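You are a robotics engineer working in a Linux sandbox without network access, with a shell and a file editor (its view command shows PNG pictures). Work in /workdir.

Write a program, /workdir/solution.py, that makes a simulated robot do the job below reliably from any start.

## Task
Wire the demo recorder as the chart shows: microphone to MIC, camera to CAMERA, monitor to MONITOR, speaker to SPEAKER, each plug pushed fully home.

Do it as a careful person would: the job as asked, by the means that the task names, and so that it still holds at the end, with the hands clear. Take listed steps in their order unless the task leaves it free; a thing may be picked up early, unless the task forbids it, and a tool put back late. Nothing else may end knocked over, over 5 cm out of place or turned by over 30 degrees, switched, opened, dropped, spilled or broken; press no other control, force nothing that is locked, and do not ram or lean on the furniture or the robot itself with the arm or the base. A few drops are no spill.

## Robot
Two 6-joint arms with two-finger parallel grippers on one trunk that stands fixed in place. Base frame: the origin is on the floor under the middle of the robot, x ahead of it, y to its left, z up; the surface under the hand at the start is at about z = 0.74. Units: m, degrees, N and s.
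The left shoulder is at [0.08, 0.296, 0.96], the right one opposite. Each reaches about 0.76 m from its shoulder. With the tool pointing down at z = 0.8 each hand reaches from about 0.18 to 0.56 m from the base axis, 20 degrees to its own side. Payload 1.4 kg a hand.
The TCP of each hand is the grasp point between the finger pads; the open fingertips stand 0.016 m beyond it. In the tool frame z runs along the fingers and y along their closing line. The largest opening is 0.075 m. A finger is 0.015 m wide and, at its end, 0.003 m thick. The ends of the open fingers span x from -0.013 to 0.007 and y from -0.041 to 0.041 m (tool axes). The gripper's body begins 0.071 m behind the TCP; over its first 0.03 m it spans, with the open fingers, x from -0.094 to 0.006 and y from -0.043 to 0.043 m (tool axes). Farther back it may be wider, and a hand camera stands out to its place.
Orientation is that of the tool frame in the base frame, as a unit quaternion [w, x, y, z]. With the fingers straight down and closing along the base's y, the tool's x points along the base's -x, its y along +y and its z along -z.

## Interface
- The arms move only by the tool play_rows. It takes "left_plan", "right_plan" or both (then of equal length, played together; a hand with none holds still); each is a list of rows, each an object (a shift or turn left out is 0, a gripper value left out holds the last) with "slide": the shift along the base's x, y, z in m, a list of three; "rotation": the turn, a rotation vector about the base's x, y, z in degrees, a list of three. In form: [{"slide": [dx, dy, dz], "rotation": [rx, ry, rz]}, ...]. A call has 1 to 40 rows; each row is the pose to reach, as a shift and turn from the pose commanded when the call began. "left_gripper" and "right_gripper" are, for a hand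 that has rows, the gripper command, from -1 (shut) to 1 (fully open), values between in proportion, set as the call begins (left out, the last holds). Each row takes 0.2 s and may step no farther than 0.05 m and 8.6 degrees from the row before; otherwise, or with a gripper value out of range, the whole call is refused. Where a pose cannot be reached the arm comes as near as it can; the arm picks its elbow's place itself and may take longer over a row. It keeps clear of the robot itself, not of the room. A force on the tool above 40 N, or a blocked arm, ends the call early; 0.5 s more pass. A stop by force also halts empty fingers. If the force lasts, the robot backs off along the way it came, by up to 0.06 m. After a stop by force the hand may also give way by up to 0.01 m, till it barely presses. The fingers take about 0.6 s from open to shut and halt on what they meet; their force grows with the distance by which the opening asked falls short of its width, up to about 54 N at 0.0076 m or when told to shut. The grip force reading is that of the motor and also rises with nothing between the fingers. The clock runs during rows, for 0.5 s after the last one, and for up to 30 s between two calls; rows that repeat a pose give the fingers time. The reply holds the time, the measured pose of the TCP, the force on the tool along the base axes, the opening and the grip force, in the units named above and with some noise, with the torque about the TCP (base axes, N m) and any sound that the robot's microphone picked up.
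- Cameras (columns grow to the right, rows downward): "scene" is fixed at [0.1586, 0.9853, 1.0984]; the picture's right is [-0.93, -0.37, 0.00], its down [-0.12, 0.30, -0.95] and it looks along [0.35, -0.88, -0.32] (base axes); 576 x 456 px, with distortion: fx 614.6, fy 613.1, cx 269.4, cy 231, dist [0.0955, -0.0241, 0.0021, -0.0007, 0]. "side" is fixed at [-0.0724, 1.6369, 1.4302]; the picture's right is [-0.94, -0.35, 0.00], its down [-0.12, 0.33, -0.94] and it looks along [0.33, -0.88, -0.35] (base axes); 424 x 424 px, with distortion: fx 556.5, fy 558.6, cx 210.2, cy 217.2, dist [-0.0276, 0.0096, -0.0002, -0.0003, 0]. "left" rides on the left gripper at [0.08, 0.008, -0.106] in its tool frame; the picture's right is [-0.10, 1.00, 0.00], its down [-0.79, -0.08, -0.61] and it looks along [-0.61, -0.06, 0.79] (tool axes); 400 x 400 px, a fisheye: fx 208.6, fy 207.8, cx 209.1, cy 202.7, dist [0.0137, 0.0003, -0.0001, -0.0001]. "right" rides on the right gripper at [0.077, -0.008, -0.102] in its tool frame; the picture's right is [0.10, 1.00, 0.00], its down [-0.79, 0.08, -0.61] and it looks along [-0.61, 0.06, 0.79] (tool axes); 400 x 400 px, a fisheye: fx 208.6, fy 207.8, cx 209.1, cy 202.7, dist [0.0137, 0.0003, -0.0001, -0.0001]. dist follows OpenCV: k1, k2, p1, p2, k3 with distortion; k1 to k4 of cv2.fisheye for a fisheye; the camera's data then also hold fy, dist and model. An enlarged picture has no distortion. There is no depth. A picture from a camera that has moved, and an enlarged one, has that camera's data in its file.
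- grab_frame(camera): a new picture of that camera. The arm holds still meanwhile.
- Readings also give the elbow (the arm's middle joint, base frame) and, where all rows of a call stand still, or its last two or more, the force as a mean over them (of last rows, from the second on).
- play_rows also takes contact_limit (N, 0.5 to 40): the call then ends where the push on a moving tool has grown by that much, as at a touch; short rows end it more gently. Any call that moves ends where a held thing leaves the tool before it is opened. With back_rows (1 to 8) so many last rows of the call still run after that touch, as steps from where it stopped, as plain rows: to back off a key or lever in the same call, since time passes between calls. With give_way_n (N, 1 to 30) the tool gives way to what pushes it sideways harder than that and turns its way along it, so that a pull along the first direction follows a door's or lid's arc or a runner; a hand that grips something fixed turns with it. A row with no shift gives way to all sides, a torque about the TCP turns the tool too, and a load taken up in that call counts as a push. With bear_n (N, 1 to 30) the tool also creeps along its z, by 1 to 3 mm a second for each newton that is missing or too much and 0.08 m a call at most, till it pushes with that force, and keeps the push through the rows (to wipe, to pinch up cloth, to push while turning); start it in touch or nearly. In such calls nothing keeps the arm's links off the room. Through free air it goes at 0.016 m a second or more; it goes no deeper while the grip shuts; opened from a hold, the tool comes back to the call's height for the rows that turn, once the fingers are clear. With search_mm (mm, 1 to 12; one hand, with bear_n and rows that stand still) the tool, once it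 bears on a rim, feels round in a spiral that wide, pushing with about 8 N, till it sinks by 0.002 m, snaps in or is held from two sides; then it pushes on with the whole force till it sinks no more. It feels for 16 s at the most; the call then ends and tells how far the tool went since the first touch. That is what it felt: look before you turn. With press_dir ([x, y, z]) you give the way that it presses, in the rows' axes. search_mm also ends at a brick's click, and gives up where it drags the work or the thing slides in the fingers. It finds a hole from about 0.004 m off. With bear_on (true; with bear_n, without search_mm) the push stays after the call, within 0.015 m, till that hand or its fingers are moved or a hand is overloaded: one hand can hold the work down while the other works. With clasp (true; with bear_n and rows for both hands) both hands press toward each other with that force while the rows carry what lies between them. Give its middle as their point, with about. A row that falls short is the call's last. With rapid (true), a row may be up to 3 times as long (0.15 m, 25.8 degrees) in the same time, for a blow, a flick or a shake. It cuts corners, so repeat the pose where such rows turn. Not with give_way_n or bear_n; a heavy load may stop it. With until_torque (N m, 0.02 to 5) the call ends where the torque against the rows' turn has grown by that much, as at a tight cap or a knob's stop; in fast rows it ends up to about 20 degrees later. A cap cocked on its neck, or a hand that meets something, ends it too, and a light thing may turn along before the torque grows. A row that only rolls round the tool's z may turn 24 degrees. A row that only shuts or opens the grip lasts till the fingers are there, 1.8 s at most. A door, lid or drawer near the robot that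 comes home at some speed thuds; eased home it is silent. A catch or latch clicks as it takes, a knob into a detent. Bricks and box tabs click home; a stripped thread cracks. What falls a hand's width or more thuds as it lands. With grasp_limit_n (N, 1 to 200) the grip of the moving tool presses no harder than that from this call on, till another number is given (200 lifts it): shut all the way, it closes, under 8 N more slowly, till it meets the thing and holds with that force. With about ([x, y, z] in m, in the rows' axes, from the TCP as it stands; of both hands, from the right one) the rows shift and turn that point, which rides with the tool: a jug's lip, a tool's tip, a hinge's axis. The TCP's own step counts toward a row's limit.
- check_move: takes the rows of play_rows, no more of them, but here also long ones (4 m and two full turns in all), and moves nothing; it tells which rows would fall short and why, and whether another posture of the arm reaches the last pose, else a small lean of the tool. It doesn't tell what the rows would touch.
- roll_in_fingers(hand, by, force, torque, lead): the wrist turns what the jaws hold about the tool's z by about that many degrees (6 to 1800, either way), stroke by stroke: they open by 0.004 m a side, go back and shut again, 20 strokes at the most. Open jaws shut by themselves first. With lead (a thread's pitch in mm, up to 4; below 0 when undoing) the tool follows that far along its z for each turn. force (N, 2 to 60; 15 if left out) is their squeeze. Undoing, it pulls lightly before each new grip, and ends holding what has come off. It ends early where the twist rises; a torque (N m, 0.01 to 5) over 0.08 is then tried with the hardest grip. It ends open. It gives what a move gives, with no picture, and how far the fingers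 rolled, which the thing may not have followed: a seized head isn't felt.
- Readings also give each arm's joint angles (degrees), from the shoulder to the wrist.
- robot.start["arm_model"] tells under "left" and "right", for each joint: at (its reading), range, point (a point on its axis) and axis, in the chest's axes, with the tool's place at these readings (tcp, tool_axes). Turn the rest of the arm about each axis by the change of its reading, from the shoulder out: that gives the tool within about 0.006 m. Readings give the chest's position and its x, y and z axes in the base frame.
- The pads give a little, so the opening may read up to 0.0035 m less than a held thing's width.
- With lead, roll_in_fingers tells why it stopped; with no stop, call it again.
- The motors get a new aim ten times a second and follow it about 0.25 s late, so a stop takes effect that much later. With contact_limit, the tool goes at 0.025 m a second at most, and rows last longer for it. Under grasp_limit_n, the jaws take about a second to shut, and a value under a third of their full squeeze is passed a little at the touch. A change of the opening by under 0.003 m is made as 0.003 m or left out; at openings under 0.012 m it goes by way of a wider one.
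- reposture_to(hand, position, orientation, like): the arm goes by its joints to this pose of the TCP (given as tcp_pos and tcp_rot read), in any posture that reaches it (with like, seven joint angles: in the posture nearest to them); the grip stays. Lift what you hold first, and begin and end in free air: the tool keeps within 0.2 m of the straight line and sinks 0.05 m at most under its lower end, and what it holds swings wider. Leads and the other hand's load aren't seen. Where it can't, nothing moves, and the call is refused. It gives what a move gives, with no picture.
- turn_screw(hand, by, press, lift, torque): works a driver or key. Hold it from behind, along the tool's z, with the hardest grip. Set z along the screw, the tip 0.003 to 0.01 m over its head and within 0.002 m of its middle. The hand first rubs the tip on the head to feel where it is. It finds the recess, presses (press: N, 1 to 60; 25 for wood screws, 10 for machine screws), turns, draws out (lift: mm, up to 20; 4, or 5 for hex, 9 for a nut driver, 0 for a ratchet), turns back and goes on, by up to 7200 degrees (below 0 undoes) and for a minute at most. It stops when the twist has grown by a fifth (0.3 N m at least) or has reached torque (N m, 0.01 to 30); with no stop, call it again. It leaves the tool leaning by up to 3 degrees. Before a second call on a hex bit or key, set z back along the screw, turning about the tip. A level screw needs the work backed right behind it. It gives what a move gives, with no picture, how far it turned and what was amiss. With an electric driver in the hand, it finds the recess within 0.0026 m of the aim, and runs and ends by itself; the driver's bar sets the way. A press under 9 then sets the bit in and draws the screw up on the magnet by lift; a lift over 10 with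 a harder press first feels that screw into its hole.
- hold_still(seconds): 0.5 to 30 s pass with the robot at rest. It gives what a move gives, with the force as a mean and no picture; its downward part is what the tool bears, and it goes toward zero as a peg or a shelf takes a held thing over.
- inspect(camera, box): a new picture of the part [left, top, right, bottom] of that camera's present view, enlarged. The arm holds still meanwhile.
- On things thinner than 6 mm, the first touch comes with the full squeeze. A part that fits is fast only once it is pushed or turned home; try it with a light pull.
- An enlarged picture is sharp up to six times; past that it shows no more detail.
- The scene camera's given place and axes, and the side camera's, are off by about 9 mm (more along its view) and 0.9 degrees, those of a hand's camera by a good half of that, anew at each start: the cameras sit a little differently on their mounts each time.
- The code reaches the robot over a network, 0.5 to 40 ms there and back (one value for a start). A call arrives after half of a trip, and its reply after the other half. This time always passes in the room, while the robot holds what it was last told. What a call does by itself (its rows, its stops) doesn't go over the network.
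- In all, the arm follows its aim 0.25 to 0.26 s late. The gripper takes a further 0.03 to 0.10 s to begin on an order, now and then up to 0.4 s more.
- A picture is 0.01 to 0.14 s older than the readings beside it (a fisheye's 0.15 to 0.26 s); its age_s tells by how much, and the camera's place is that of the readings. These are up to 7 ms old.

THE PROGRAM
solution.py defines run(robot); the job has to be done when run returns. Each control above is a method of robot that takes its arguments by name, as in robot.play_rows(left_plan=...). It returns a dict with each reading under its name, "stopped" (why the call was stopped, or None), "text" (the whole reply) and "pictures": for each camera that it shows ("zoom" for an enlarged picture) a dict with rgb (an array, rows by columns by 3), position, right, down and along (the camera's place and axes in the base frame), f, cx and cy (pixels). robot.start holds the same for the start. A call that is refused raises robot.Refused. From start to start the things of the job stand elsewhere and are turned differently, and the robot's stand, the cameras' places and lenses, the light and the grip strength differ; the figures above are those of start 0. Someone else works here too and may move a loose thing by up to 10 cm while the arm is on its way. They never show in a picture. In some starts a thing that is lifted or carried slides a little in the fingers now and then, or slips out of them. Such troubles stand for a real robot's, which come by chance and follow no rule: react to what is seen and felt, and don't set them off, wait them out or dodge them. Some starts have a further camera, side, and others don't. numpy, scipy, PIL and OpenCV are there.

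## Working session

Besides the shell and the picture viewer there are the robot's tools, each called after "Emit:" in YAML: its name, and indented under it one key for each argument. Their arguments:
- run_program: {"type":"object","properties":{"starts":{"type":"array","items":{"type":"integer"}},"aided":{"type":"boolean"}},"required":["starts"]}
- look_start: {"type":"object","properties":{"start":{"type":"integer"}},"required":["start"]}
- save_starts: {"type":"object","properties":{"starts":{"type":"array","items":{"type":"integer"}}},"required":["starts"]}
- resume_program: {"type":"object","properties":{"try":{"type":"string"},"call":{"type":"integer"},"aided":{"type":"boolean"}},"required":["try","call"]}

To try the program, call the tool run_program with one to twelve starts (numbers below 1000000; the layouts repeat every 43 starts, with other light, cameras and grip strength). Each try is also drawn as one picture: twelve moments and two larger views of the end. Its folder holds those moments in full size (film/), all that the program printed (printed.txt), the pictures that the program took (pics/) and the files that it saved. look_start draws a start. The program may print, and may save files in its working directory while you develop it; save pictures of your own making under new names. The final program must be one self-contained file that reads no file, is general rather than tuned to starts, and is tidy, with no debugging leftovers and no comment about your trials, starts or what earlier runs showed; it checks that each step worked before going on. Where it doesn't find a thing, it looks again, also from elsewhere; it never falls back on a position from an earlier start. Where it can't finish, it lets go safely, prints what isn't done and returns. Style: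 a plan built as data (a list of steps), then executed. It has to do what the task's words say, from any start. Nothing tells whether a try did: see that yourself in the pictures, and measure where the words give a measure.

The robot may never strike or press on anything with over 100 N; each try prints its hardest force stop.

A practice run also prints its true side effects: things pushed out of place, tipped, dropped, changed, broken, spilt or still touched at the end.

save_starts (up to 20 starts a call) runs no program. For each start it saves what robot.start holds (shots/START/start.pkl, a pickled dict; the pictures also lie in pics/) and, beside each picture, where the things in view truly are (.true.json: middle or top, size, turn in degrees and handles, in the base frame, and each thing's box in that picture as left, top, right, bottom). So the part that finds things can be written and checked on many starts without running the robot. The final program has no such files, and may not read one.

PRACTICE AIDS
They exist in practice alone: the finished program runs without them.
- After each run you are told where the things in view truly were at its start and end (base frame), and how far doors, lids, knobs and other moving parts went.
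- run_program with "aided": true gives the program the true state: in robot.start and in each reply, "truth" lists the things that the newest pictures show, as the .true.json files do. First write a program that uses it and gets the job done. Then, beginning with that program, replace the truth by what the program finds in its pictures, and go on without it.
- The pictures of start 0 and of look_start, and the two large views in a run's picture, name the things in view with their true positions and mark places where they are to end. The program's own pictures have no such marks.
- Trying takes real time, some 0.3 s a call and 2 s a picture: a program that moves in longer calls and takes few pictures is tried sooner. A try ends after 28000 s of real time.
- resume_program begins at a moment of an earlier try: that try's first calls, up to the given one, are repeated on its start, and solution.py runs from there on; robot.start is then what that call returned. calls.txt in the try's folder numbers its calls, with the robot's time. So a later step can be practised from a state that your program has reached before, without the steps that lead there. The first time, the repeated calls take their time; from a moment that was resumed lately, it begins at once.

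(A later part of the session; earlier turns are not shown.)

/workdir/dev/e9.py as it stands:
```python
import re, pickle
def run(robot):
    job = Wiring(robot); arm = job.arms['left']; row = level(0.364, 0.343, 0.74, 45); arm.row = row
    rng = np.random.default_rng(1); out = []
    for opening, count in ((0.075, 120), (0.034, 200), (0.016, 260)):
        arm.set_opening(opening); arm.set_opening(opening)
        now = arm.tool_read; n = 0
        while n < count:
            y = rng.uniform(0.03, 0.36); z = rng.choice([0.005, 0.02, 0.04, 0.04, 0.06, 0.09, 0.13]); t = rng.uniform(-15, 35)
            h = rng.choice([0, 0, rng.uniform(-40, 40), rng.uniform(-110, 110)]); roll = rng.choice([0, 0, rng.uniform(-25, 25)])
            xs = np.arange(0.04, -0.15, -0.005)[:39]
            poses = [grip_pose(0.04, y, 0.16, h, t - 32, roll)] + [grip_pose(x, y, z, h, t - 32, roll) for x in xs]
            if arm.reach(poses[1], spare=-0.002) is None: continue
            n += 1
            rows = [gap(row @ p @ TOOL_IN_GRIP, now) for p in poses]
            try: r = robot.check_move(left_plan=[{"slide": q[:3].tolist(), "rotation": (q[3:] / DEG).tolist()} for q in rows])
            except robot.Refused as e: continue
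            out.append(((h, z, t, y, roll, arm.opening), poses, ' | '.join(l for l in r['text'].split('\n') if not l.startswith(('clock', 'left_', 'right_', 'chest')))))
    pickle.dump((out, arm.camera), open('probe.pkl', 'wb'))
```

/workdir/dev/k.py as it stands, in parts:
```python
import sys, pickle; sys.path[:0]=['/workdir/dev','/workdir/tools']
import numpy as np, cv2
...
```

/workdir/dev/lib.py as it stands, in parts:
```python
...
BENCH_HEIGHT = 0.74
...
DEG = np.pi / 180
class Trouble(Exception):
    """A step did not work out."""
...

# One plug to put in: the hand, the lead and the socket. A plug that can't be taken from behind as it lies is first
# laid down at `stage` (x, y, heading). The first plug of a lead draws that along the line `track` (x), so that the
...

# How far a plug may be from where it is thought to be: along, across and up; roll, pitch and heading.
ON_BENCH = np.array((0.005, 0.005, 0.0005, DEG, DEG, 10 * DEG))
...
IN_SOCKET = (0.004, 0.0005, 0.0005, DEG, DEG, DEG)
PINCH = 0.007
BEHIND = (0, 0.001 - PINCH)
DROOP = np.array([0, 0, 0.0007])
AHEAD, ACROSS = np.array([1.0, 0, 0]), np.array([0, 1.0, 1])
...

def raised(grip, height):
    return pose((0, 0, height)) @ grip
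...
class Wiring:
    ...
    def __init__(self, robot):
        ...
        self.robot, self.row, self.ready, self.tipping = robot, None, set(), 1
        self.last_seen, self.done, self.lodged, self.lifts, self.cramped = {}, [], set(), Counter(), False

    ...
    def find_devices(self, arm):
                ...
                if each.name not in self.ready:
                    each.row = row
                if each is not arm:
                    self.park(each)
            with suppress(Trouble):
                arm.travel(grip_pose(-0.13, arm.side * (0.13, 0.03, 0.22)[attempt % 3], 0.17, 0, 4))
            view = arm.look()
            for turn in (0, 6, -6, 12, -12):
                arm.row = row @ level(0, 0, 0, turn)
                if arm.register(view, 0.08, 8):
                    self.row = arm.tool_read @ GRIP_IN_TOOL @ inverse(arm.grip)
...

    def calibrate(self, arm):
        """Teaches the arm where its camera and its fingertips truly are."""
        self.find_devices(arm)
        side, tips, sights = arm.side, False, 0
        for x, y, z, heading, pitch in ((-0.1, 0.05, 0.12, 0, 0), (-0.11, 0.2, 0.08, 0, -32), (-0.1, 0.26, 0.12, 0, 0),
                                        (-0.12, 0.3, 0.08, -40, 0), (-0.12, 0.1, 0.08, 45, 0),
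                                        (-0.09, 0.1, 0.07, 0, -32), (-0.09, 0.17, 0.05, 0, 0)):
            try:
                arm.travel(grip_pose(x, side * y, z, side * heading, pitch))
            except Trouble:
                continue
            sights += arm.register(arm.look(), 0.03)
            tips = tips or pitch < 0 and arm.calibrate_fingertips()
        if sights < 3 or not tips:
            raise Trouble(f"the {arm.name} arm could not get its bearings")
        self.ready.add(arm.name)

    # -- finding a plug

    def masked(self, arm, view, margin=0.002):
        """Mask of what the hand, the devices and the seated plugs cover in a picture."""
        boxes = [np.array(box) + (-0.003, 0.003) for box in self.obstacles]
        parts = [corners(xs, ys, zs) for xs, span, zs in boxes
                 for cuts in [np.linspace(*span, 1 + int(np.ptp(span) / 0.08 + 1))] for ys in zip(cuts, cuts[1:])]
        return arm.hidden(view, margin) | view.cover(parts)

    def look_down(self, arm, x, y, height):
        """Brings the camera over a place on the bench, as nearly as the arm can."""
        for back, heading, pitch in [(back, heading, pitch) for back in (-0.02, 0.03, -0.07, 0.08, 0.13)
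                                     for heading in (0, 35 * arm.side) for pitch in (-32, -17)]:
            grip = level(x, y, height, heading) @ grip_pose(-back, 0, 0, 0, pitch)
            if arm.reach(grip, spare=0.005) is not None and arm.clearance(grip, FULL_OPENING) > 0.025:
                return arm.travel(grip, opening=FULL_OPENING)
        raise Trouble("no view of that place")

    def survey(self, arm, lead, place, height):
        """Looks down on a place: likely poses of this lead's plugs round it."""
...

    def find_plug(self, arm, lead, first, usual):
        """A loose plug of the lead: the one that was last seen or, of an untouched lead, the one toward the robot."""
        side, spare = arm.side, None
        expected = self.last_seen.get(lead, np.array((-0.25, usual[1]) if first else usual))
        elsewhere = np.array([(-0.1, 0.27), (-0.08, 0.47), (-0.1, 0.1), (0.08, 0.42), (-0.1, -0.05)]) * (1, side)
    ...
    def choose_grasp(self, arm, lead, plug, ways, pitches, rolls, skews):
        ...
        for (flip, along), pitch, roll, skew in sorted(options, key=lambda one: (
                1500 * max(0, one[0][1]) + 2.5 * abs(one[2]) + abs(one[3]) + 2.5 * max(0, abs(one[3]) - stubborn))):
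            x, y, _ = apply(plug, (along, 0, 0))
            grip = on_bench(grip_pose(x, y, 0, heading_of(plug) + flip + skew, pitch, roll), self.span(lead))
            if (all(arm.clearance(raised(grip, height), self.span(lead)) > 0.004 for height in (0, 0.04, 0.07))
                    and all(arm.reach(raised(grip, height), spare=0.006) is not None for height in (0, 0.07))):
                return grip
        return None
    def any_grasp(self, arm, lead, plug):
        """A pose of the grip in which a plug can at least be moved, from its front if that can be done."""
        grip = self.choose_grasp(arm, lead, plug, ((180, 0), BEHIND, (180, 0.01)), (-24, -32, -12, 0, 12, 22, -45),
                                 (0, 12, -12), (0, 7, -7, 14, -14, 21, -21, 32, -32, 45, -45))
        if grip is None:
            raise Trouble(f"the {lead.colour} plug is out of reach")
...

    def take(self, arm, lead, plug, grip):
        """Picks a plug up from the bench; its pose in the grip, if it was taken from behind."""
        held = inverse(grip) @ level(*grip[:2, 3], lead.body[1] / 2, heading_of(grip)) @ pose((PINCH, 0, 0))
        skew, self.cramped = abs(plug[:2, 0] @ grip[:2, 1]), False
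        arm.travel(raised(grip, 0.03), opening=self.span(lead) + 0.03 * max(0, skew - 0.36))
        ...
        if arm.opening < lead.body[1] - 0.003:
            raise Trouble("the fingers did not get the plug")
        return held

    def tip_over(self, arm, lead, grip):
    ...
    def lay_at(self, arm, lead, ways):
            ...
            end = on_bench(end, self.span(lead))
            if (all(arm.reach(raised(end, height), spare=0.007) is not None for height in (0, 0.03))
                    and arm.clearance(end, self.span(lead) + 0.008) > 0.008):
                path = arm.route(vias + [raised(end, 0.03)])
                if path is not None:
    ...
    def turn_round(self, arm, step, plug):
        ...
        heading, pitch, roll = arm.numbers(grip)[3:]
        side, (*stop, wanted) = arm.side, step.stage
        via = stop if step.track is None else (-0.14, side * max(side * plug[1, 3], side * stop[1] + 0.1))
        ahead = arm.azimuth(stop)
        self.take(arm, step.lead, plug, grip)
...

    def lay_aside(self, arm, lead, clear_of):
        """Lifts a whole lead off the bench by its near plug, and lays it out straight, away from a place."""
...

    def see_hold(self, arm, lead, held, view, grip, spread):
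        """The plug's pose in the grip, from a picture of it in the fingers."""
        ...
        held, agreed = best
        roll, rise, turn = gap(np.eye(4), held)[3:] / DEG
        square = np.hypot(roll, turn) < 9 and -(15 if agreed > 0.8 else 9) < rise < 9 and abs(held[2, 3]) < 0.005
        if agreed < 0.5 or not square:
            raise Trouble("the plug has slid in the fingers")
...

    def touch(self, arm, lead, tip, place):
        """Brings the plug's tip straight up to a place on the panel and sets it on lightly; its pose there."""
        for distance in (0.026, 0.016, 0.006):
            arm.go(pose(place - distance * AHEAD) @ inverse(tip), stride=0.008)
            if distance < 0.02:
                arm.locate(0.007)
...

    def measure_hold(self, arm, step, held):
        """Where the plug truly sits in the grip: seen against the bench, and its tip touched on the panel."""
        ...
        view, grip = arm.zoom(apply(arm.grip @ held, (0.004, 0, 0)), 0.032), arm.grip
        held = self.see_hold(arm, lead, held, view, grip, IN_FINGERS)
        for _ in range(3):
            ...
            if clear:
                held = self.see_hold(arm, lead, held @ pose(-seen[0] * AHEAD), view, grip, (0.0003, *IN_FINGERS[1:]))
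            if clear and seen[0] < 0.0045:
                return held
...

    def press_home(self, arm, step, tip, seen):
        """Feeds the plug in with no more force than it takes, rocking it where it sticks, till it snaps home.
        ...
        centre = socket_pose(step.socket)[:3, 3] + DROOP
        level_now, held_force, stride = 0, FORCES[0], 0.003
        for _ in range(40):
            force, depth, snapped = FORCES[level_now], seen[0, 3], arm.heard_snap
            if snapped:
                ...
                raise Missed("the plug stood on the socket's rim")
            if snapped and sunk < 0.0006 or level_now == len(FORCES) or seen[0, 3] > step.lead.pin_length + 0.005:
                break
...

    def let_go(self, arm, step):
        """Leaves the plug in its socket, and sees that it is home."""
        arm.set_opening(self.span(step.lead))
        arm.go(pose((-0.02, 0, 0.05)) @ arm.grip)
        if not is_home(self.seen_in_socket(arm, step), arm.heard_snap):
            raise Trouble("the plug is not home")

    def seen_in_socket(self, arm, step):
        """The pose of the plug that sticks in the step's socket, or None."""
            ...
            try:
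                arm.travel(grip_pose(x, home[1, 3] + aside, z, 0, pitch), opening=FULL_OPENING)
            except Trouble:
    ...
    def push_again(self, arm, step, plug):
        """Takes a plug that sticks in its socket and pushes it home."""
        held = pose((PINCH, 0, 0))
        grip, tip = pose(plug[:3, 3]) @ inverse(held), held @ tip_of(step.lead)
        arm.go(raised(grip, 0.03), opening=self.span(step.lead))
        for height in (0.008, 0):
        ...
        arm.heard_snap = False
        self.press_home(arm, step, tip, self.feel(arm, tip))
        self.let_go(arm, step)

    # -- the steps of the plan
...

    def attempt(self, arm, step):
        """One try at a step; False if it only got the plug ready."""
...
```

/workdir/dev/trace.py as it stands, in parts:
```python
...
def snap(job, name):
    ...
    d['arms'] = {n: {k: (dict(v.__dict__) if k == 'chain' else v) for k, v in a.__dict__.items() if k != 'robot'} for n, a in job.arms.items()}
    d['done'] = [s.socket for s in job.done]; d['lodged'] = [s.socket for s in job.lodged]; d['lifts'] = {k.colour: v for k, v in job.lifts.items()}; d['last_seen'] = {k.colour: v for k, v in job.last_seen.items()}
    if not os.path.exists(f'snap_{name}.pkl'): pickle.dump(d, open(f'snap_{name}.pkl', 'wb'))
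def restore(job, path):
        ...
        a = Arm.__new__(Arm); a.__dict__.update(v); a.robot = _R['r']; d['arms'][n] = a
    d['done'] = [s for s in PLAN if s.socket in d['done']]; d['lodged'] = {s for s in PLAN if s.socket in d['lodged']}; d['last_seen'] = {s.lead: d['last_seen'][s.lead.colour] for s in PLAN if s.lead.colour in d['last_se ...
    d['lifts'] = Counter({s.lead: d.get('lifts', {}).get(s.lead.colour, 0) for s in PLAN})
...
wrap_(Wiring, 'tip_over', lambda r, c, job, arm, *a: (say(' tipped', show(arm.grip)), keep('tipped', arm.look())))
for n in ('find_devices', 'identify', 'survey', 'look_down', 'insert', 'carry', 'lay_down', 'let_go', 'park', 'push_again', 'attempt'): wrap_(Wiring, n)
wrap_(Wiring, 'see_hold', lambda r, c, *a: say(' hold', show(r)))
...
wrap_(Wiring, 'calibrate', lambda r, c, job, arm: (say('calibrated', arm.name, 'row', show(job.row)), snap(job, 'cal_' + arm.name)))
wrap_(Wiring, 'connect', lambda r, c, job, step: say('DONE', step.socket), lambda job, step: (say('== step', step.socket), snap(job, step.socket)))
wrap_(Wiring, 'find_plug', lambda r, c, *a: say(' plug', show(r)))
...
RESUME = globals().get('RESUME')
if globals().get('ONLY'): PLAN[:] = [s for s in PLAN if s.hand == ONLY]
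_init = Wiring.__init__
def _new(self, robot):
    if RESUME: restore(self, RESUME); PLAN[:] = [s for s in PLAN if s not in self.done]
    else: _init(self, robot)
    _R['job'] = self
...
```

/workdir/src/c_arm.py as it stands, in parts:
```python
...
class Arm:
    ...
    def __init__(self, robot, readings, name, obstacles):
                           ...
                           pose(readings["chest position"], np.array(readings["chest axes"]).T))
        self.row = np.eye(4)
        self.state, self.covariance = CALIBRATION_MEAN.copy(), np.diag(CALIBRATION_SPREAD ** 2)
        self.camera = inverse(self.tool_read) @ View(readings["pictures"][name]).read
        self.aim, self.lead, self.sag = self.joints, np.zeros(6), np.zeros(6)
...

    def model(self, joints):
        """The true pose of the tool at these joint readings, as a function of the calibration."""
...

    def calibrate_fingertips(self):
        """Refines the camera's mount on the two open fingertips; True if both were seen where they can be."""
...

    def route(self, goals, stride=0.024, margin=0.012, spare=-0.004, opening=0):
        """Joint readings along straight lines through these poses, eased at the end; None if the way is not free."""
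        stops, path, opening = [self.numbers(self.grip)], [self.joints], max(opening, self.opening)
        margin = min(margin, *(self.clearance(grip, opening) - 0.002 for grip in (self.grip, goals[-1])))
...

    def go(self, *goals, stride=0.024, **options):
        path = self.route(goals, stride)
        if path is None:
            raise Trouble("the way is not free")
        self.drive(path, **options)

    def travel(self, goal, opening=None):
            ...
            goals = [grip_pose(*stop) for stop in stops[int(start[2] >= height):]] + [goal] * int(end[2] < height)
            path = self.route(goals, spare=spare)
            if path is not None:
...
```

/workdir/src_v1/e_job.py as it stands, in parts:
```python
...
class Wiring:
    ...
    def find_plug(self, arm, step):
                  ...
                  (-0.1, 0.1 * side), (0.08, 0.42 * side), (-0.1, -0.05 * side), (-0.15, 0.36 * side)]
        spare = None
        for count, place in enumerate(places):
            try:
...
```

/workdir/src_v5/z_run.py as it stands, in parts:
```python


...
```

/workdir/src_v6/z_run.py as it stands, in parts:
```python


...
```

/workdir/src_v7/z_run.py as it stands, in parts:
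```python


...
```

```bash
cd /workdir && cat > /tmp/e2.py <<'E'
import sys,re; sys.path.insert(0,'/workdir/tools')
from ed import *
sub(C,'spare=-0.004, opening=0):','spare=-0.004, opening=None):')
sub(C,'[self.joints], max(opening, self.opening)','[self.joints], opening or self.opening')
sub(C,'path = self.route(goals, spare=spare)','path = self.route(goals, spare=spare, opening=opening)')
sub(C,'''    def go(self, *goals, stride=0.024, **options):
        path = self.route(goals, stride)
        if path is None:
            raise Trouble("the way is not free")
        self.drive(path, **options)
''','''    def go(self, *goals, stride=0.024, opening=None, touching=False):
        path = self.route(goals, stride, opening=opening)
        if path is None:
            raise Trouble("the way is not free")
        self.drive(path, touching, opening=opening)
''')
s=open(J).read()
a=s.index('# One plug to put in'); b=s.index('# How far a plug may be')
s=s[:a]+'''# One plug to put in: the hand, the lead, the socket, and the side (1 is left) from which the plug comes. A plug that
# can't be taken from behind as it lies is first laid down at `stage` (x, y, heading). The first plug of a lead draws
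# that along the line `track` (x, z), so that the second plug comes to lie under it. A `neighbour` is a lead that still
# lies loose beside it, and may be in the way.
Connect = namedtuple("Connect", "hand lead socket side stage track neighbour", defaults=(None, None))
# A lead to lift from its side of the devices and lay out before them, with one plug at `place` and the other to the
# right of it.
Fetch = namedtuple("Fetch", "hand lead side place")

TWO_HANDED_PLAN = [Connect("left", RED, "MIC", 1, (-0.135, 0.22, -50), (-0.12, 0.15), GREY),
                   Connect("left", RED, "microphone", 1, (-0.11, 0.24, 30)),
                   Connect("left", GREY, "CAMERA", 1, (-0.135, 0.32, -50), (-0.14, 0.15)),
                   Connect("left", GREY, "camera", 1, (-0.14, 0.2, 20)),
                   Connect("right", BLACK, "MONITOR", -1, (-0.135, -0.2, 50), (-0.12, 0.15), GREEN),
                   Connect("right", BLACK, "monitor", -1, (-0.11, -0.21, -30)),
                   Connect("right", GREEN, "SPEAKER", -1, (-0.135, -0.26, 50), (-0.12, 0.15)),
                   Connect("right", GREEN, "speaker", -1, (-0.115, -0.25, -30))]
# For a bench that is turned so far to the left that the right arm reaches no socket.
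LEFT_HANDED_PLAN = [Fetch("left", RED, 1, (-0.13, -0.02)),
                    Connect("left", RED, "microphone", -1, (-0.12, -0.03, 20), (-0.047, 0.085)),
                    Connect("left", RED, "MIC", -1, (-0.1, 0.0, -50)),
                    Fetch("left", GREY, 1, (-0.13, -0.06)),
                    Connect("left", GREY, "camera", -1, (-0.12, -0.07, 20), (-0.075, 0.15)),
                    Connect("left", GREY, "CAMERA", -1, (-0.11, -0.07, -50)),
                    Fetch("right", BLACK, -1, (-0.14, -0.05)),
                    Connect("left", BLACK, "MONITOR", -1, (-0.11, -0.08, 10), (-0.1, 0.15)),
                    Connect("left", BLACK, "monitor", -1, (-0.11, -0.22, -30)),
                    Connect("left", GREEN, "SPEAKER", -1, (-0.12, -0.26, 0), (-0.1, 0.15)),
                    Connect("left", GREEN, "speaker", -1, (-0.115, -0.27, -30))]

# Ways to hold a plug from behind, best first: the grip's pitch on it, and how far behind the middle of its body the
# fingers pinch it. A steep hand needs less room, but meets the device while the plug is still `short` of home.
Hold = namedtuple("Hold", "pitch pinch short")
HOLDS = [Hold(0, 0.007, 0), Hold(-6, 0.007, 0), Hold(-12, 0.007, 0), Hold(-15, 0.009, 0), Hold(-17, 0.011, 0),
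         Hold(-20, 0.013, 0), Hold(-22, 0.002, 0.011), Hold(-28, -0.001, 0.017)]

'''+s[b:]
open(J,'w').write(s)
sub(J,'PINCH = 0.007\nBEHIND = (0, 0.001 - PINCH)\n','')
sub(J,'''def raised(grip''','''def held_in(hold):
    """The pose in the grip of a plug that is held so."""
    return grip_pose(0, 0, 0, 0, -hold.pitch) @ pose((hold.pinch, 0, 0))


def behind(hold):
    """The grip's heading on a plug that is taken for this hold, and its place along that."""
    return 0, 0.001 - hold.pinch


def raised(grip''')
sub(J,'arm.travel(grip_pose(-0.13, arm.side * (0.13, 0.03, 0.22)[attempt % 3], 0.17, 0, 4))','arm.travel(arm.nearest(-0.13, arm.side * (0.13, 0.03, 0.22)[attempt % 3], 0.17, 0, 4))')
method(J,'calibrate','''
    def calibrate(self, arm):
        """Teaches the arm where its camera and its fingertips truly are."""
        self.find_devices(arm)
        side, tips, sights = arm.side, False, 0
        for x, y, z, heading, pitch in ((-0.1, 0.05, 0.12, 0, 0), (-0.11, 0.2, 0.08, 0, -32), (-0.1, 0.26, 0.12, 0, 0),
                                        (-0.12, 0.3, 0.08, -40, 0), (-0.12, 0.1, 0.08, 45, 0),
                                        (-0.13, 0.02, 0.07, 0, -32), (-0.09, 0.17, 0.05, 0, 0)):
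            try:
                arm.travel(arm.nearest(x, side * y, z, side * heading, pitch))
            except Trouble:
                continue
            sights += arm.register(arm.look(), 0.03)
            over_bench = pitch < 0 and arm.grip[0, 3] + 0.9 * arm.grip[2, 3] < -0.03
            tips = tips or over_bench and arm.calibrate_fingertips()
        if sights < 3 or not tips:
            raise Trouble(f"the {arm.name} arm could not get its bearings")
        self.ready.add(arm.name)

    def choose_plan(self):
        """The plan that suits the place of the devices."""
        self.calibrate(self.arms["left"])
        grip = socket_pose("MONITOR") @ inverse(held_in(HOLDS[0]) @ pose((BODY_END, 0, 0)))
        self.arms["right"].row = self.row
        return TWO_HANDED_PLAN if self.arms["right"].room(grip, 0) > 0.02 else LEFT_HANDED_PLAN
''')
method(J,'look_down','''
    def look_down(self, arm, x, y, height):
        """Brings the camera over a place on the bench, as nearly as the arm can."""
        for up, back, heading, pitch in itertools.product((0, 0.04), (-0.02, 0.03, -0.07, 0.08, 0.13),
                                                          (0, 35 * arm.side, arm.azimuth((x, y))), (-32, -17, -2)):
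            grip = level(x, y, height + up, heading) @ grip_pose(-back, 0, 0, 0, pitch)
            if arm.suits(grip, FULL_OPENING, 0.025):
                return arm.travel(grip, FULL_OPENING)
        raise Trouble("no view of that place")
''')
sub(J,'''    def find_plug(self, arm, lead, first, usual):''','''    def find_plug(self, arm, lead, side, first, usual):''')
sub(J,'''        side, spare = arm.side, None
''','''        spare = None
''')
sub(J,'''            if (all(arm.clearance(raised(grip, height), self.span(lead)) > 0.004 for height in (0, 0.04, 0.07))
                    and all(arm.reach(raised(grip, height), spare=0.006) is not None for height in (0, 0.07))):
''','''            if all(arm.suits(raised(grip, height), self.span(lead), 0.004) for height in (0, 0.04, 0.07)):
''')
sub(J,'''        grip = self.choose_grasp(arm, lead, plug, ((180, 0), BEHIND, (180, 0.01)), (-24, -32, -12, 0, 12, 22, -45),
                                 (0, 12, -12), (0, 7, -7, 14, -14, 21, -21, 32, -32, 45, -45))
''','''        grip = self.choose_grasp(arm, lead, plug, ((180, 0), behind(HOLDS[0]), (180, 0.01), (180, -0.011)),
                                 (-24, -32, -12, 0, 12, 22, -45), (0, 12, -12, 20, -20),
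                                 (0, 7, -7, 14, -14, 21, -21, 32, -32, 45, -45))
''')
sub(J,'''                1500 * max(0, one[0][1]) + 2.5''','''                15 * (abs(one[0][1]) > 0.008) * (one[0][0] > 0) + 2.5''')
sub(J,'''    def take(self, arm, lead, plug, grip):
        """Picks a plug up from the bench; its pose in the grip, if it was taken from behind."""
        held = inverse(grip) @ level(*grip[:2, 3], lead.body[1] / 2, heading_of(grip)) @ pose((PINCH, 0, 0))
''','''    def take(self, arm, lead, plug, grip):
        """Picks a plug up from the bench."""
''')
sub(J,'''            raise Trouble("the fingers did not get the plug")
        return held
''','''            raise Trouble("the fingers did not get the plug")
''')
sub(J,'''            if (all(arm.reach(raised(end, height), spare=0.007) is not None for height in (0, 0.03))
                    and arm.clearance(end, self.span(lead) + 0.008) > 0.008):
''','''            if all(arm.suits(raised(end, height), self.span(lead) + 0.008, spare=0.007) for height in (0, 0.03)):
''')
sub(J,'side, (*stop, wanted) = arm.side, step.stage','side, (*stop, wanted) = step.side, step.stage')
method(J,'lay_aside','''
    def lay_out(self, arm, lead, plug, lift, lane):
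        """Lifts a lead by a plug through these places till it hangs, and lays it out straight along a frame's x."""
        grip, way = self.any_grasp(arm, lead, plug), []
        for place in (*lift, *apply(lane, ((0.25, 0, 0.3), (0.18, 0, 0.21), (0.1, 0, 0.11), (0, 0, 0.04)))):
            turn = wrap(arm.azimuth(place) - heading_of(lane))
            poses = (level(*place, heading_of(lane) + share * turn) @ grip_pose(-0.04, 0, 0, 0, pitch)
                     for pitch in (-24, -12, 0, 12, 24, 36) for share in (0, 0.5, 1))
            way += itertools.islice((one for one in poses if arm.suits(one, lead.body[0], 0.014)), 1)
        self.take(arm, lead, plug, grip)
        arm.go(*way, stride=0.016)
        self.lay_down(arm, lead)

    def lay_aside(self, arm, lead, clear_of):
        """Lays a lead out straight beside the devices, away from a place."""
        self.lifts[lead] += 1
        plug = self.find_plug(arm, lead, arm.side, True, (-0.06, clear_of[1]))
        x, y = plug[:2, 3]
        rise = arm.side * max(arm.side * y, 0.35)
        lift = [(x + 0.05, (y + rise) / 2, 0.15)]
        if among_devices(plug):
            lift = [(-0.1, y, 0.1), (-0.09, y, 0.33), (-0.05, rise, 0.33)]
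        self.lay_out(arm, lead, plug, lift + [(0.06, rise, 0.31)],
                     pose((-0.1, arm.side * (0.5 if abs(clear_of[1]) < 0.44 else 0.36), 0)))
''')
method(J,'carry','''
    def choose_hold(self, arm, step, depth):
        """The best hold in which the arm has room for the plug, with its tip so deep in the socket."""
        def room(hold):
            tip = held_in(hold) @ tip_of(step.lead)
            grip = socket_pose(step.socket) @ pose(depth * AHEAD) @ inverse(tip)
            return min(arm.room(grip, self.span(step.lead) * (depth > 0) or step.lead.body[0]), 0.008)

        return max((hold for hold in HOLDS if hold.short < 0.6 * (step.lead.pin_length - max(depth, 0))), key=room)

    def carry(self, arm, step, hold):
        """Brings the held plug before its socket; a first plug draws the lead after it, along the bench."""
        start, end, side = arm.grip[1, 3], socket_pose(step.socket)[1, 3], step.side
        front = arm.nearest(-0.1, end + 0.025 * side, 0.06, 0, -30 + 0.6 * hold.pitch, arm.opening)
        if step.track is None or side * (start - end) < 0.08:
            return arm.travel(front)
        x, z = step.track
        way = [(x, y, z, side * max(-95, side * arm.azimuth((x, y)) - 100), -10 + hold.pitch)
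               for y in (start - 0.03 * side, end)] + [(max(x, -0.085), end, min(z, 0.1), -30 * side, -15 + hold.pitch)]
        arm.go(*(arm.nearest(*stop, arm.opening) for stop in way), front)
''')
sub(J,'def see_hold(self, arm, lead, held, view, grip, spread):','def see_hold(self, arm, lead, hold, held, view, grip, spread):')
sub(J,'''        roll, rise, turn = gap(np.eye(4), held)[3:] / DEG
        square = np.hypot(roll, turn) < 9 and -(15 if agreed > 0.8 else 9) < rise < 9 and abs(held[2, 3]) < 0.005
''','''        *_, high, roll, rise, turn = gap(np.eye(4), inverse(held_in(hold)) @ held) / (1, 1, 1, DEG, DEG, DEG)
        square = np.hypot(roll, turn) < 9 and -(15 if agreed > 0.8 else 9) < rise < 9 and abs(high) < 0.005
''')
sub(J,'''            arm.go(pose(place - distance * AHEAD) @ inverse(tip), stride=0.008)
''','''            poses = [grip_pose(*place - distance * AHEAD, 0, pitch) @ inverse(tip) for pitch in (0, -6, -12, -20, -30)]
            arm.go(next((grip for grip in poses if arm.room(grip, arm.opening) > 0.003), poses[-1]), stride=0.008)
''')
sub(J,'def measure_hold(self, arm, step, held):','def measure_hold(self, arm, step, hold, held):')
sub(J,'held = self.see_hold(arm, lead, held, view, grip, IN_FINGERS)','held = self.see_hold(arm, lead, hold, held, view, grip, IN_FINGERS)')
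sub(J,'''                held = self.see_hold(arm, lead, held @ pose(-seen[0] * AHEAD), view, grip, (0.0003, *IN_FINGERS[1:]))
''','''                held = self.see_hold(arm, lead, hold, held @ pose(-seen[0] * AHEAD), view, grip,
                                     (0.0003, *IN_FINGERS[1:]))
''')
sub(J,'def press_home(self, arm, step, tip, seen):','def press_home(self, arm, step, hold, tip, seen):')
sub(J,'''        level_now, held_force, stride = 0, FORCES[0], 0.003
''','''        level_now, held_force, stride = 0, FORCES[0], 0.003
        deepest = step.lead.pin_length + (-hold.short - 0.004 if hold.short else 0.005)
''')
sub(J,'or seen[0, 3] > step.lead.pin_length + 0.005:','or seen[0, 3] > deepest:')
method(J,'insert','''
    def insert(self, arm, step, hold, held):
        """Carries the held plug to its socket, finds that with its tip, and pushes the plug in."""
        centre, arm.heard_snap = socket_pose(step.socket)[:3, 3] + DROOP, False
        for tries_left in (2, 1, 0):
            self.carry(arm, step, hold)
            try:
                held = self.measure_hold(arm, step, hold, held)
                tip = held @ tip_of(step.lead)
                return self.press_home(arm, step, hold, tip, self.enter(arm, step.lead, tip, centre))
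            except Missed:
                if not tries_left:
                    raise
                arm.go(arm.nearest(*arm.grip[:3, 3] - 0.025 * AHEAD, 0, hold.pitch, arm.opening))
''')
method(J,'let_go','''
    def let_go(self, arm, step):
        """Leaves the plug in its socket; True if it is home."""
        arm.set_opening(self.span(step.lead))
        x, y, z, heading, pitch, _ = arm.numbers(arm.grip)
        arm.go(arm.nearest(x - 0.02, y, z + 0.05, heading, pitch, arm.opening))
        return is_home(self.seen_in_socket(arm, step), arm.heard_snap)
''')
sub(J,'arm.travel(grip_pose(x, home[1, 3] + aside, z, 0, pitch), opening=FULL_OPENING)','arm.travel(arm.nearest(x, home[1, 3] + aside, z, 0, pitch), FULL_OPENING)')
sub(J,'''        held = pose((PINCH, 0, 0))
        grip, tip = pose(plug[:3, 3]) @ inverse(held), held @ tip_of(step.lead)
''','''        hold = self.choose_hold(arm, step, np.clip((plug @ tip_of(step.lead))[0, 3], 0.001, step.lead.pin_length - 0.001))
        grip, tip = pose(plug[:3, 3]) @ inverse(held_in(hold)), held_in(hold) @ tip_of(step.lead)
''')
sub(J,'''        self.press_home(arm, step, tip, self.feel(arm, tip))
        self.let_go(arm, step)
''','''        self.press_home(arm, step, hold, tip, self.feel(arm, tip))
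''')
s=open(J).read()
a=s.index('    def attempt(')
s=s[:a]+'''    def fetch(self, arm, step):
        """One try at fetching a lead; True once it is seen to lie in its place."""
        plug = self.find_plug(arm, step.lead, step.side, True, (-0.06, 0.36 * step.side))
        x, y = plug[:2, 3]
        if x < 0 and abs(y - step.place[1]) < 0.1:
            return True
        lift = [(x + 0.05, y, 0.14), (0.03, y, 0.23), (0.04, y, 0.38), (-0.04, y, 0.38)]
        self.lay_out(arm, step.lead, plug, lift + [(-0.04, step.place[1], 0.38)] * (step.side > 0),
                     level(*step.place, 0, -90) @ pose((0.04, 0, 0)))
        return False

    def connect(self, arm, step):
        """One try at putting a plug in; True once it is seen to be home."""
        plug = self.seen_in_socket(arm, step) if step in self.lodged else None
        if plug is not None:
            if is_home(plug, False):
                return True
            self.push_again(arm, step, plug)
            return self.let_go(arm, step)
        self.lodged.discard(step)
        first = step.track is not None
        usual = (-0.06, 0.39 * step.side) if first else step.stage[:2]
        plug = self.find_plug(arm, step.lead, step.side, first, usual)
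        if first and among_devices(plug) and self.lifts[step.lead] < 5:
            self.lay_aside(arm, step.lead, plug[:2, 3])
            return False
        if step.neighbour and self.lifts[step.neighbour] < 3:
            if self.in_the_way(arm, step, plug) or self.crossed(arm, step):
                self.lay_aside(arm, step.neighbour, plug[:2, 3])
                return False
            self.lifts[step.neighbour] = 3
        hold = self.choose_hold(arm, step, -0.006)
        grip = self.choose_grasp(arm, step.lead, plug, [behind(hold)], hold.pitch + np.array((0, 5, -3)), [0],
                                 (0, 7, -7, 14, -14, 21, -21))
        if grip is None or plug[2, 2] < 0.5 or self.cramped or first and abs(heading_of(plug)) > 145:
            self.turn_round(arm, step, plug)
            return False
        held = inverse(grip) @ level(*grip[:2, 3], step.lead.body[1] / 2, heading_of(grip)) @ pose(hold.pinch * AHEAD)
        self.take(arm, step.lead, plug, grip)
        self.insert(arm, step, hold, held)
        return self.let_go(arm, step)

    def carry_out(self, step):
        """Carries out one step of the plan, beginning it anew after a mishap."""
        arm, trouble, plugging = self.arms[step.hand], Trouble("it did not get there"), isinstance(step, Connect)
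        if plugging and step.track is None and step.lead not in self.plugged:
            raise Trouble("the lead's other plug is not in")
        if arm.name not in self.ready:
            self.calibrate(arm)
        for other in self.arms.values():
            if other is not arm:
                self.park(other)
        self.cramped = False
        for _ in range(10):
            try:
                if (self.connect if plugging else self.fetch)(arm, step):
                    break
            except Trouble as mishap:
                trouble, self.cramped = mishap, isinstance(mishap, Cramped)
                with suppress(Trouble):
                    self.recover(arm, step)
        else:
            raise trouble
        if plugging:
            y = socket_pose(step.socket)[1, 3]
            self.obstacles.append(((-0.05, 0), (y - 0.011, y + 0.011), (0.03, 0.048)))
            self.last_seen.pop(step.lead, None)
            self.plugged.add(step.lead)

    def park(self, arm):
        """Swings an arm to its side, high over the bench and clear of the devices."""
        if arm.side * arm.tool_read[1, 3] > 0.38 and arm.tool_read[2, 3] > BENCH_HEIGHT + 0.17:
            if arm.clearance(arm.grip, arm.opening) > 0.02:
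                return
        for x, y, z in ((0.28, 0.45, 0.95), (0.12, 0.58, 0.96), (0.2, 0.42, 1.05), (0.26, 0.3, 1.05)):
            grip = inverse(arm.row) @ grip_pose(x, arm.side * y, z, 20 * arm.side, -32)
            if arm.suits(grip, FULL_OPENING, 0.03):
                with suppress(Trouble):
                    return arm.travel(grip, FULL_OPENING)
'''
open(J,'w').write(s)
sub(J,'self.last_seen, self.done, self.lodged, self.lifts, self.cramped = {}, [], set(), Counter(), False','self.last_seen, self.plugged, self.lodged, self.lifts, self.cramped = {}, set(), set(), Counter(), False')
open(Z,'w').write('''

def run(robot):
    job = Wiring(robot)
    try:
        plan = job.choose_plan()
    except Trouble as trouble:
        print(f"Not done: no plug is in, because {trouble}")
        return
    left, troubles = list(plan), {}
    for step in plan + plan:
        if step in left:
            try:
                job.carry_out(step)
                left.remove(step)
            except Trouble as trouble:
                troubles[step] = trouble
    for name in job.ready:
        job.park(job.arms[name])
    for step in left:
        if isinstance(step, Connect):
            print(f"Not done: {step.lead.colour} plug in {step.socket}: {troubles[step]}")
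''')
E
python3 /tmp/e2.py; grep -n "reach(\|PINCH\|BEHIND\|\.done" src/*.py
```

```text
(no output)
```

```bash
cd /workdir && cat > /tmp/e3.py <<'E'
import sys,re; sys.path.insert(0,'/workdir/tools')
from ed import *
sub(C,'''        self.row = np.eye(4)
        self.state, self.covariance = CALIBRATION_MEAN.copy(), np.diag(CALIBRATION_SPREAD ** 2)
''','''        self.assume(np.eye(4))
''')
sub(C,'''    def model(self, joints):''','''    def assume(self, row):
        """Begins the calibration anew, from a guess of the row frame's pose in the base frame."""
        self.row, self.state, self.covariance = row, CALIBRATION_MEAN.copy(), np.diag(CALIBRATION_SPREAD ** 2)

    def model(self, joints):''')
sub(J,'''                    each.row = row
''','''                    each.assume(row)
''')
sub(J,'''                arm.row = row @ level(0, 0, 0, turn)
''','''                arm.assume(row @ level(0, 0, 0, turn))
''')
sub(J,'''        self.calibrate(self.arms["left"])
        grip = socket_pose("MONITOR") @ inverse(held_in(HOLDS[0]) @ pose((BODY_END, 0, 0)))
        self.arms["right"].row = self.row
        return TWO_HANDED_PLAN if self.arms["right"].room(grip, 0) > 0.02 else LEFT_HANDED_PLAN
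''','''        left, right = self.arms.values()
        self.find_devices(left)
        right.assume(self.row)
        grip = socket_pose("MONITOR") @ inverse(held_in(HOLDS[0]) @ pose(BODY_END * AHEAD))
        return TWO_HANDED_PLAN if right.room(grip, 0) > 0.02 else LEFT_HANDED_PLAN
''')
sub(J,'''        via = stop if step.track is None else (-0.14, side * max(side * plug[1, 3], side * stop[1] + 0.1))
''','''        via = (-0.14, side * max(side * plug[1, 3], side * stop[1] + 0.1))
        if step.track is None or abs(heading_of(plug)) < 135:
            via = stop
''')
method(J,'choose_hold','''
    def choose_hold(self, arm, step, depth, opening):
        """The best hold in which the arm has room for the plug, with its tip so deep in the socket."""
        place = socket_pose(step.socket) @ pose(depth * AHEAD) @ inverse(tip_of(step.lead))
        holds = [hold for hold in HOLDS if hold.short <= 0.6 * max(0, step.lead.pin_length - max(depth, 0))]
        return max(holds, key=lambda hold: min(arm.room(place @ inverse(held_in(hold)), opening), 0.008))
''')
sub(J,'self.choose_hold(arm, step, np.clip((plug @ tip_of(step.lead))[0, 3], 0.001, step.lead.pin_length - 0.001))','self.choose_hold(arm, step, (plug @ tip_of(step.lead))[0, 3], self.span(step.lead))')
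sub(J,'self.choose_hold(arm, step, -0.006)','self.choose_hold(arm, step, -0.006, step.lead.body[0])')
sub(J,'''            poses = [grip_pose(*place - distance * AHEAD, 0, pitch) @ inverse(tip) for pitch in (0, -6, -12, -20, -30)]
            arm.go(next((grip for grip in poses if arm.room(grip, arm.opening) > 0.003), poses[-1]), stride=0.008)
''','''            self.stand_off(arm, tip, place - distance * AHEAD)
''')
sub(J,'''    def touch(self''','''    def stand_off(self, arm, tip, place):
        """Brings the plug's tip to a place: level if the arm has room for that, else nose down."""
        poses = [grip_pose(*place, 0, pitch) @ inverse(tip) for pitch in (0, -6, -12, -20, -30)]
        arm.go(next((grip for grip in poses if arm.suits(grip, arm.opening, 0.004, 0.003)), poses[0]), stride=0.008)

    def touch(self''')
sub(J,'''                arm.go(arm.nearest(*arm.grip[:3, 3] - 0.025 * AHEAD, 0, hold.pitch, arm.opening))
''','''                tip = held @ tip_of(step.lead)
                self.stand_off(arm, tip, (arm.grip @ tip)[:3, 3] - 0.025 * AHEAD)
''')
sub(J,'''        plug = self.find_plug(arm, step.lead, step.side, True, (-0.06, 0.36 * step.side))
''','''        if step.lead in self.plugged:
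            return True
        plug = self.find_plug(arm, step.lead, step.side, True, (-0.06, 0.36 * step.side))
''')
# trace
sub(T,"d['done'] = [s.socket for s in job.done]; ","d['done'] = list(_R.get('done', [])); d['plugged'] = [l.colour for l in job.plugged]; ")
sub(T,"""    d['done'] = [s for s in PLAN if s.socket in d['done']]; d['lodged']""","""    _R['done'] = d.pop('done'); PLAN = [s for s in (LEFT_HANDED_PLAN if d['row'][1, 0] > 0.4 else TWO_HANDED_PLAN) if isinstance(s, Connect)]; d['plugged'] = {s.lead for s in PLAN if s.lead.colour in d['plugged']}; d['lodged']""")
sub(T,"'push_again', 'attempt'): wrap_","'push_again', 'connect', 'fetch', 'stand_off'): wrap_")
sub(T,"wrap_(Wiring, 'connect', lambda r, c, job, step: say('DONE', step.socket), lambda job, step: (say('== step', step.socket), snap(job, step.socket)))",
"""def nm(step): return getattr(step, 'socket', 'fetch_' + step.lead.colour)
wrap_(Wiring, 'carry_out', lambda r, c, job, step: (say('DONE' if isinstance(step, Connect) else 'FETCHED', nm(step)), _R.setdefault('done', []).append(nm(step))), lambda job, step: (say('== step', nm(step)), snap(job, nm(step))))
wrap_(Wiring, 'choose_hold', lambda r, c, job, arm, step, depth, opening: say(' use', r, 'room %.1f' % (1000 * arm.room(socket_pose(step.socket) @ pose(depth * AHEAD) @ inverse(held_in(r) @ tip_of(step.lead)), opening))))
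wrap_(Wiring, 'lay_out', lambda r, c, job, arm, *a: (say(' laid out', show(arm.grip)), scene()))""")
sub(T,"if globals().get('ONLY'): PLAN[:] = [s for s in PLAN if s.hand == ONLY]\n","""_choose = Wiring.choose_plan
def _plan(self):
    plan = (LEFT_HANDED_PLAN if self.row[1, 0] > 0.4 else TWO_HANDED_PLAN) if RESUME else _choose(self)
    say('plan of', len(plan))
    return [s for s in plan if nm(s) not in _R.get('done', [])][:globals().get('STEPS', 99)]
Wiring.choose_plan = _plan
""")
sub(T,"    if RESUME: restore(self, RESUME); PLAN[:] = [s for s in PLAN if s not in self.done]\n","    if RESUME: restore(self, RESUME)\n")
E
python3 /tmp/e3.py && tools/build.sh src/z_run.py dev/trace.py && cat dev/k.py dev/replay.py dev/t_c.py | head -90
```

```text
import sys, pickle; sys.path[:0]=['/workdir/dev','/workdir/tools']
import numpy as np, cv2
from lib import *
from montage import montage
np.set_printoptions(suppress=True, linewidth=170, precision=2)
def load(run):
    import glob
    run=sorted(glob.glob(f'/workdir/runs/{run}*'))[0].split('/')[-1]
    K=pickle.load(open(f'/workdir/runs/{run}/keep.pkl','rb'))
    for k in K:
        v=View.__new__(View); v.__dict__.update(k['view']); v.rgb=np.float32(v.rgb if v.rgb.ndim==3 else cv2.imdecode(v.rgb,1)); k['v']=v
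        if 'hidden' in k: k['hidden']=np.unpackbits(k['hidden'])[:160000].reshape(400,400)>0
    return K
def bgr(v): return np.ascontiguousarray(np.uint8(np.clip(v.rgb if hasattr(v,'rgb') else v,0,255))[...,::-1])
def draw_plug(im,v,lead,P,col=(255,255,0)):
    for s in plug_solids(lead):
        h=cv2.convexHull(np.int32(v.project(apply(P,s))*16)); cv2.polylines(im,[h],True,col,1,cv2.LINE_AA,shift=4)
    return im
def hid(k,margin=0.002):
    v=k['v']; tool=v.frame@inverse(k['mount'])
    return v.cover(apply(tool,s) for s in hand_solids(k['opening'],margin))
def show(T): return '(%.1f %.1f %.1f | %.1f %.1f %.1f)' % (*T[:3, 3] * 1000, *Rotation.from_matrix(T[:3, :3]).as_euler('ZYX', degrees=True))
# offline: rebuild an Arm from a snapshot and the pictures of a run
from k import *
import glob, json
from PIL import Image
def rundir(run): return glob.glob(f'/workdir/runs/{run}*')[0]
def picture(path):
    d=json.load(open(path[:-4]+'.json')); d=d.get('camera',d) if isinstance(d.get('camera'),dict) else d
    d=dict(d); d['rgb']=np.array(Image.open(path).convert('RGB')); return d
def arm_from(run,snap,name):
    d=pickle.load(open(rundir(run)+f'/snap_{snap}.pkl','rb')); v=d['arms'][name]
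    c=Chain.__new__(Chain); c.__dict__.update(v['chain']); v['chain']=c
    a=Arm.__new__(Arm); a.__dict__.update(v); return a
def shots(run):
    log=pickle.load(open(rundir(run)+'/log.pkl','rb'))
    calls=[i for i,l in enumerate(log) if l and l[0] in('grab_frame','inspect')]
    pics=[p for p in sorted(glob.glob(rundir(run)+'/pics/*.png')) if not p.split('/')[-1].startswith('000')]
    return log,dict(zip(calls,pics[-len(calls):]))
from fake import *
import time
for s in (10,15,39):
  j=make(s=s)
  for name in ('left','right'):
    arm=j.arms[name]; side=arm.side; print(s,name,show(arm.grip))
    for x,y,z,h,p in [(-0.13,0.13,0.17,0,4),(-0.13,0.03,0.17,0,4),(-0.1, 0.05, 0.12, 0, 0), (-0.11, 0.2, 0.08, 0, -32), (-0.1, 0.26, 0.12, 0, 0),(-0.12, 0.3, 0.08, -40, 0), (-0.12, 0.1, 0.08, 45, 0),(-0.09, 0.1, 0.07, 0, -32), (-0.09, 0.17, 0.05, 0, 0),(-0.11,0,0.08,0,-32)][:10 if s==10 else 2]:
        t=time.time()
        try: g=arm.nearest(x,side*y,z,side*h,p)
        except Trouble: print('   none',x,y); continue
        print('  ',(x,y,z,h,p),show(g),tr(arm.travel,g),len(arm.log[-1]),'%.1fs'%(time.time()-t))
```

```bash
cd /workdir && grep -h "calibrated left" runs/036_start*/trace.txt | head -12; grep -n "self.row = " src_v8/e_job.py; grep -h -A12 "== step MONITOR" runs/036_start44/trace.txt | cut -c1-140
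```

```text
  19 calibrated left row (456.4 -13.6 733.2 | 2.2 3.2 -2.0)
  19 calibrated left row (507.8 -87.9 769.3 | 1.6 -2.9 -3.8)
  19 calibrated left row (487.9 103.0 713.0 | -0.4 3.1 4.0)
  19 calibrated left row (458.4 142.1 744.4 | 1.7 -0.5 -0.5)
  19 calibrated left row (446.8 44.0 724.5 | 0.0 1.7 3.0)
  19 calibrated left row (467.1 -64.4 754.7 | 2.7 -1.2 -1.2)
  19 calibrated left row (445.8 -23.2 733.2 | 0.6 2.0 -1.7)
  18 calibrated left row (444.1 -86.8 753.2 | -0.3 0.3 -2.8)
  19 calibrated left row (446.2 18.5 755.0 | -0.5 -1.2 -0.8)
  19 calibrated left row (448.2 54.2 710.8 | 0.2 4.6 3.0)
  18 calibrated left row (512.3 19.6 750.2 | -1.0 -1.8 -0.8)
  19 calibrated left row (445.4 29.1 748.7 | -2.0 -1.1 1.5)
97:                    self.row = arm.tool_read @ GRIP_IN_TOOL @ inverse(arm.grip)
 245 == step MONITOR
 248   reg#88 find_devices True [  1.4  -6.2 -18.7  -0.3   0.2   2.3]
 250   reg#89 calibrate True [ 7.1 -1.2  8.6  0.3 -0.2  0. ]
 252   reg#90 calibrate True [-3.9  2.8 -8.7  0.3  0.9  1. ]
 254   tips True [-3.  -1.8  2.4  0.   0.  -0. ]
 256   reg#91 calibrate True [ 1.6  1.5 -0.   0.5 -0.1  0.3]
 258   reg#92 calibrate True [ 2.1 -1.3 -0.5 -0.1 -0.1  0.1]
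 260   reg#93 calibrate True [ 0.2 -0.2 -0.7 -0.1  0.  -0.1]
 262   reg#94 calibrate True [-0.9  0.  -0.4  0.  -0.   0.1]
 264   reg#95 calibrate True [ 0.1  2.5 -0.1  0.1  0.   0.1]
 264 calibrated right row (456.3 48.7 750.6 | -2.3 1.0 3.9)
 266   reg#96 survey False [ 0.  0.  0.  0. -0. -0.]
 266   spot#97 [('0.59', '-133 -466 170'), ('0.41', '90 -415 -160')]
```

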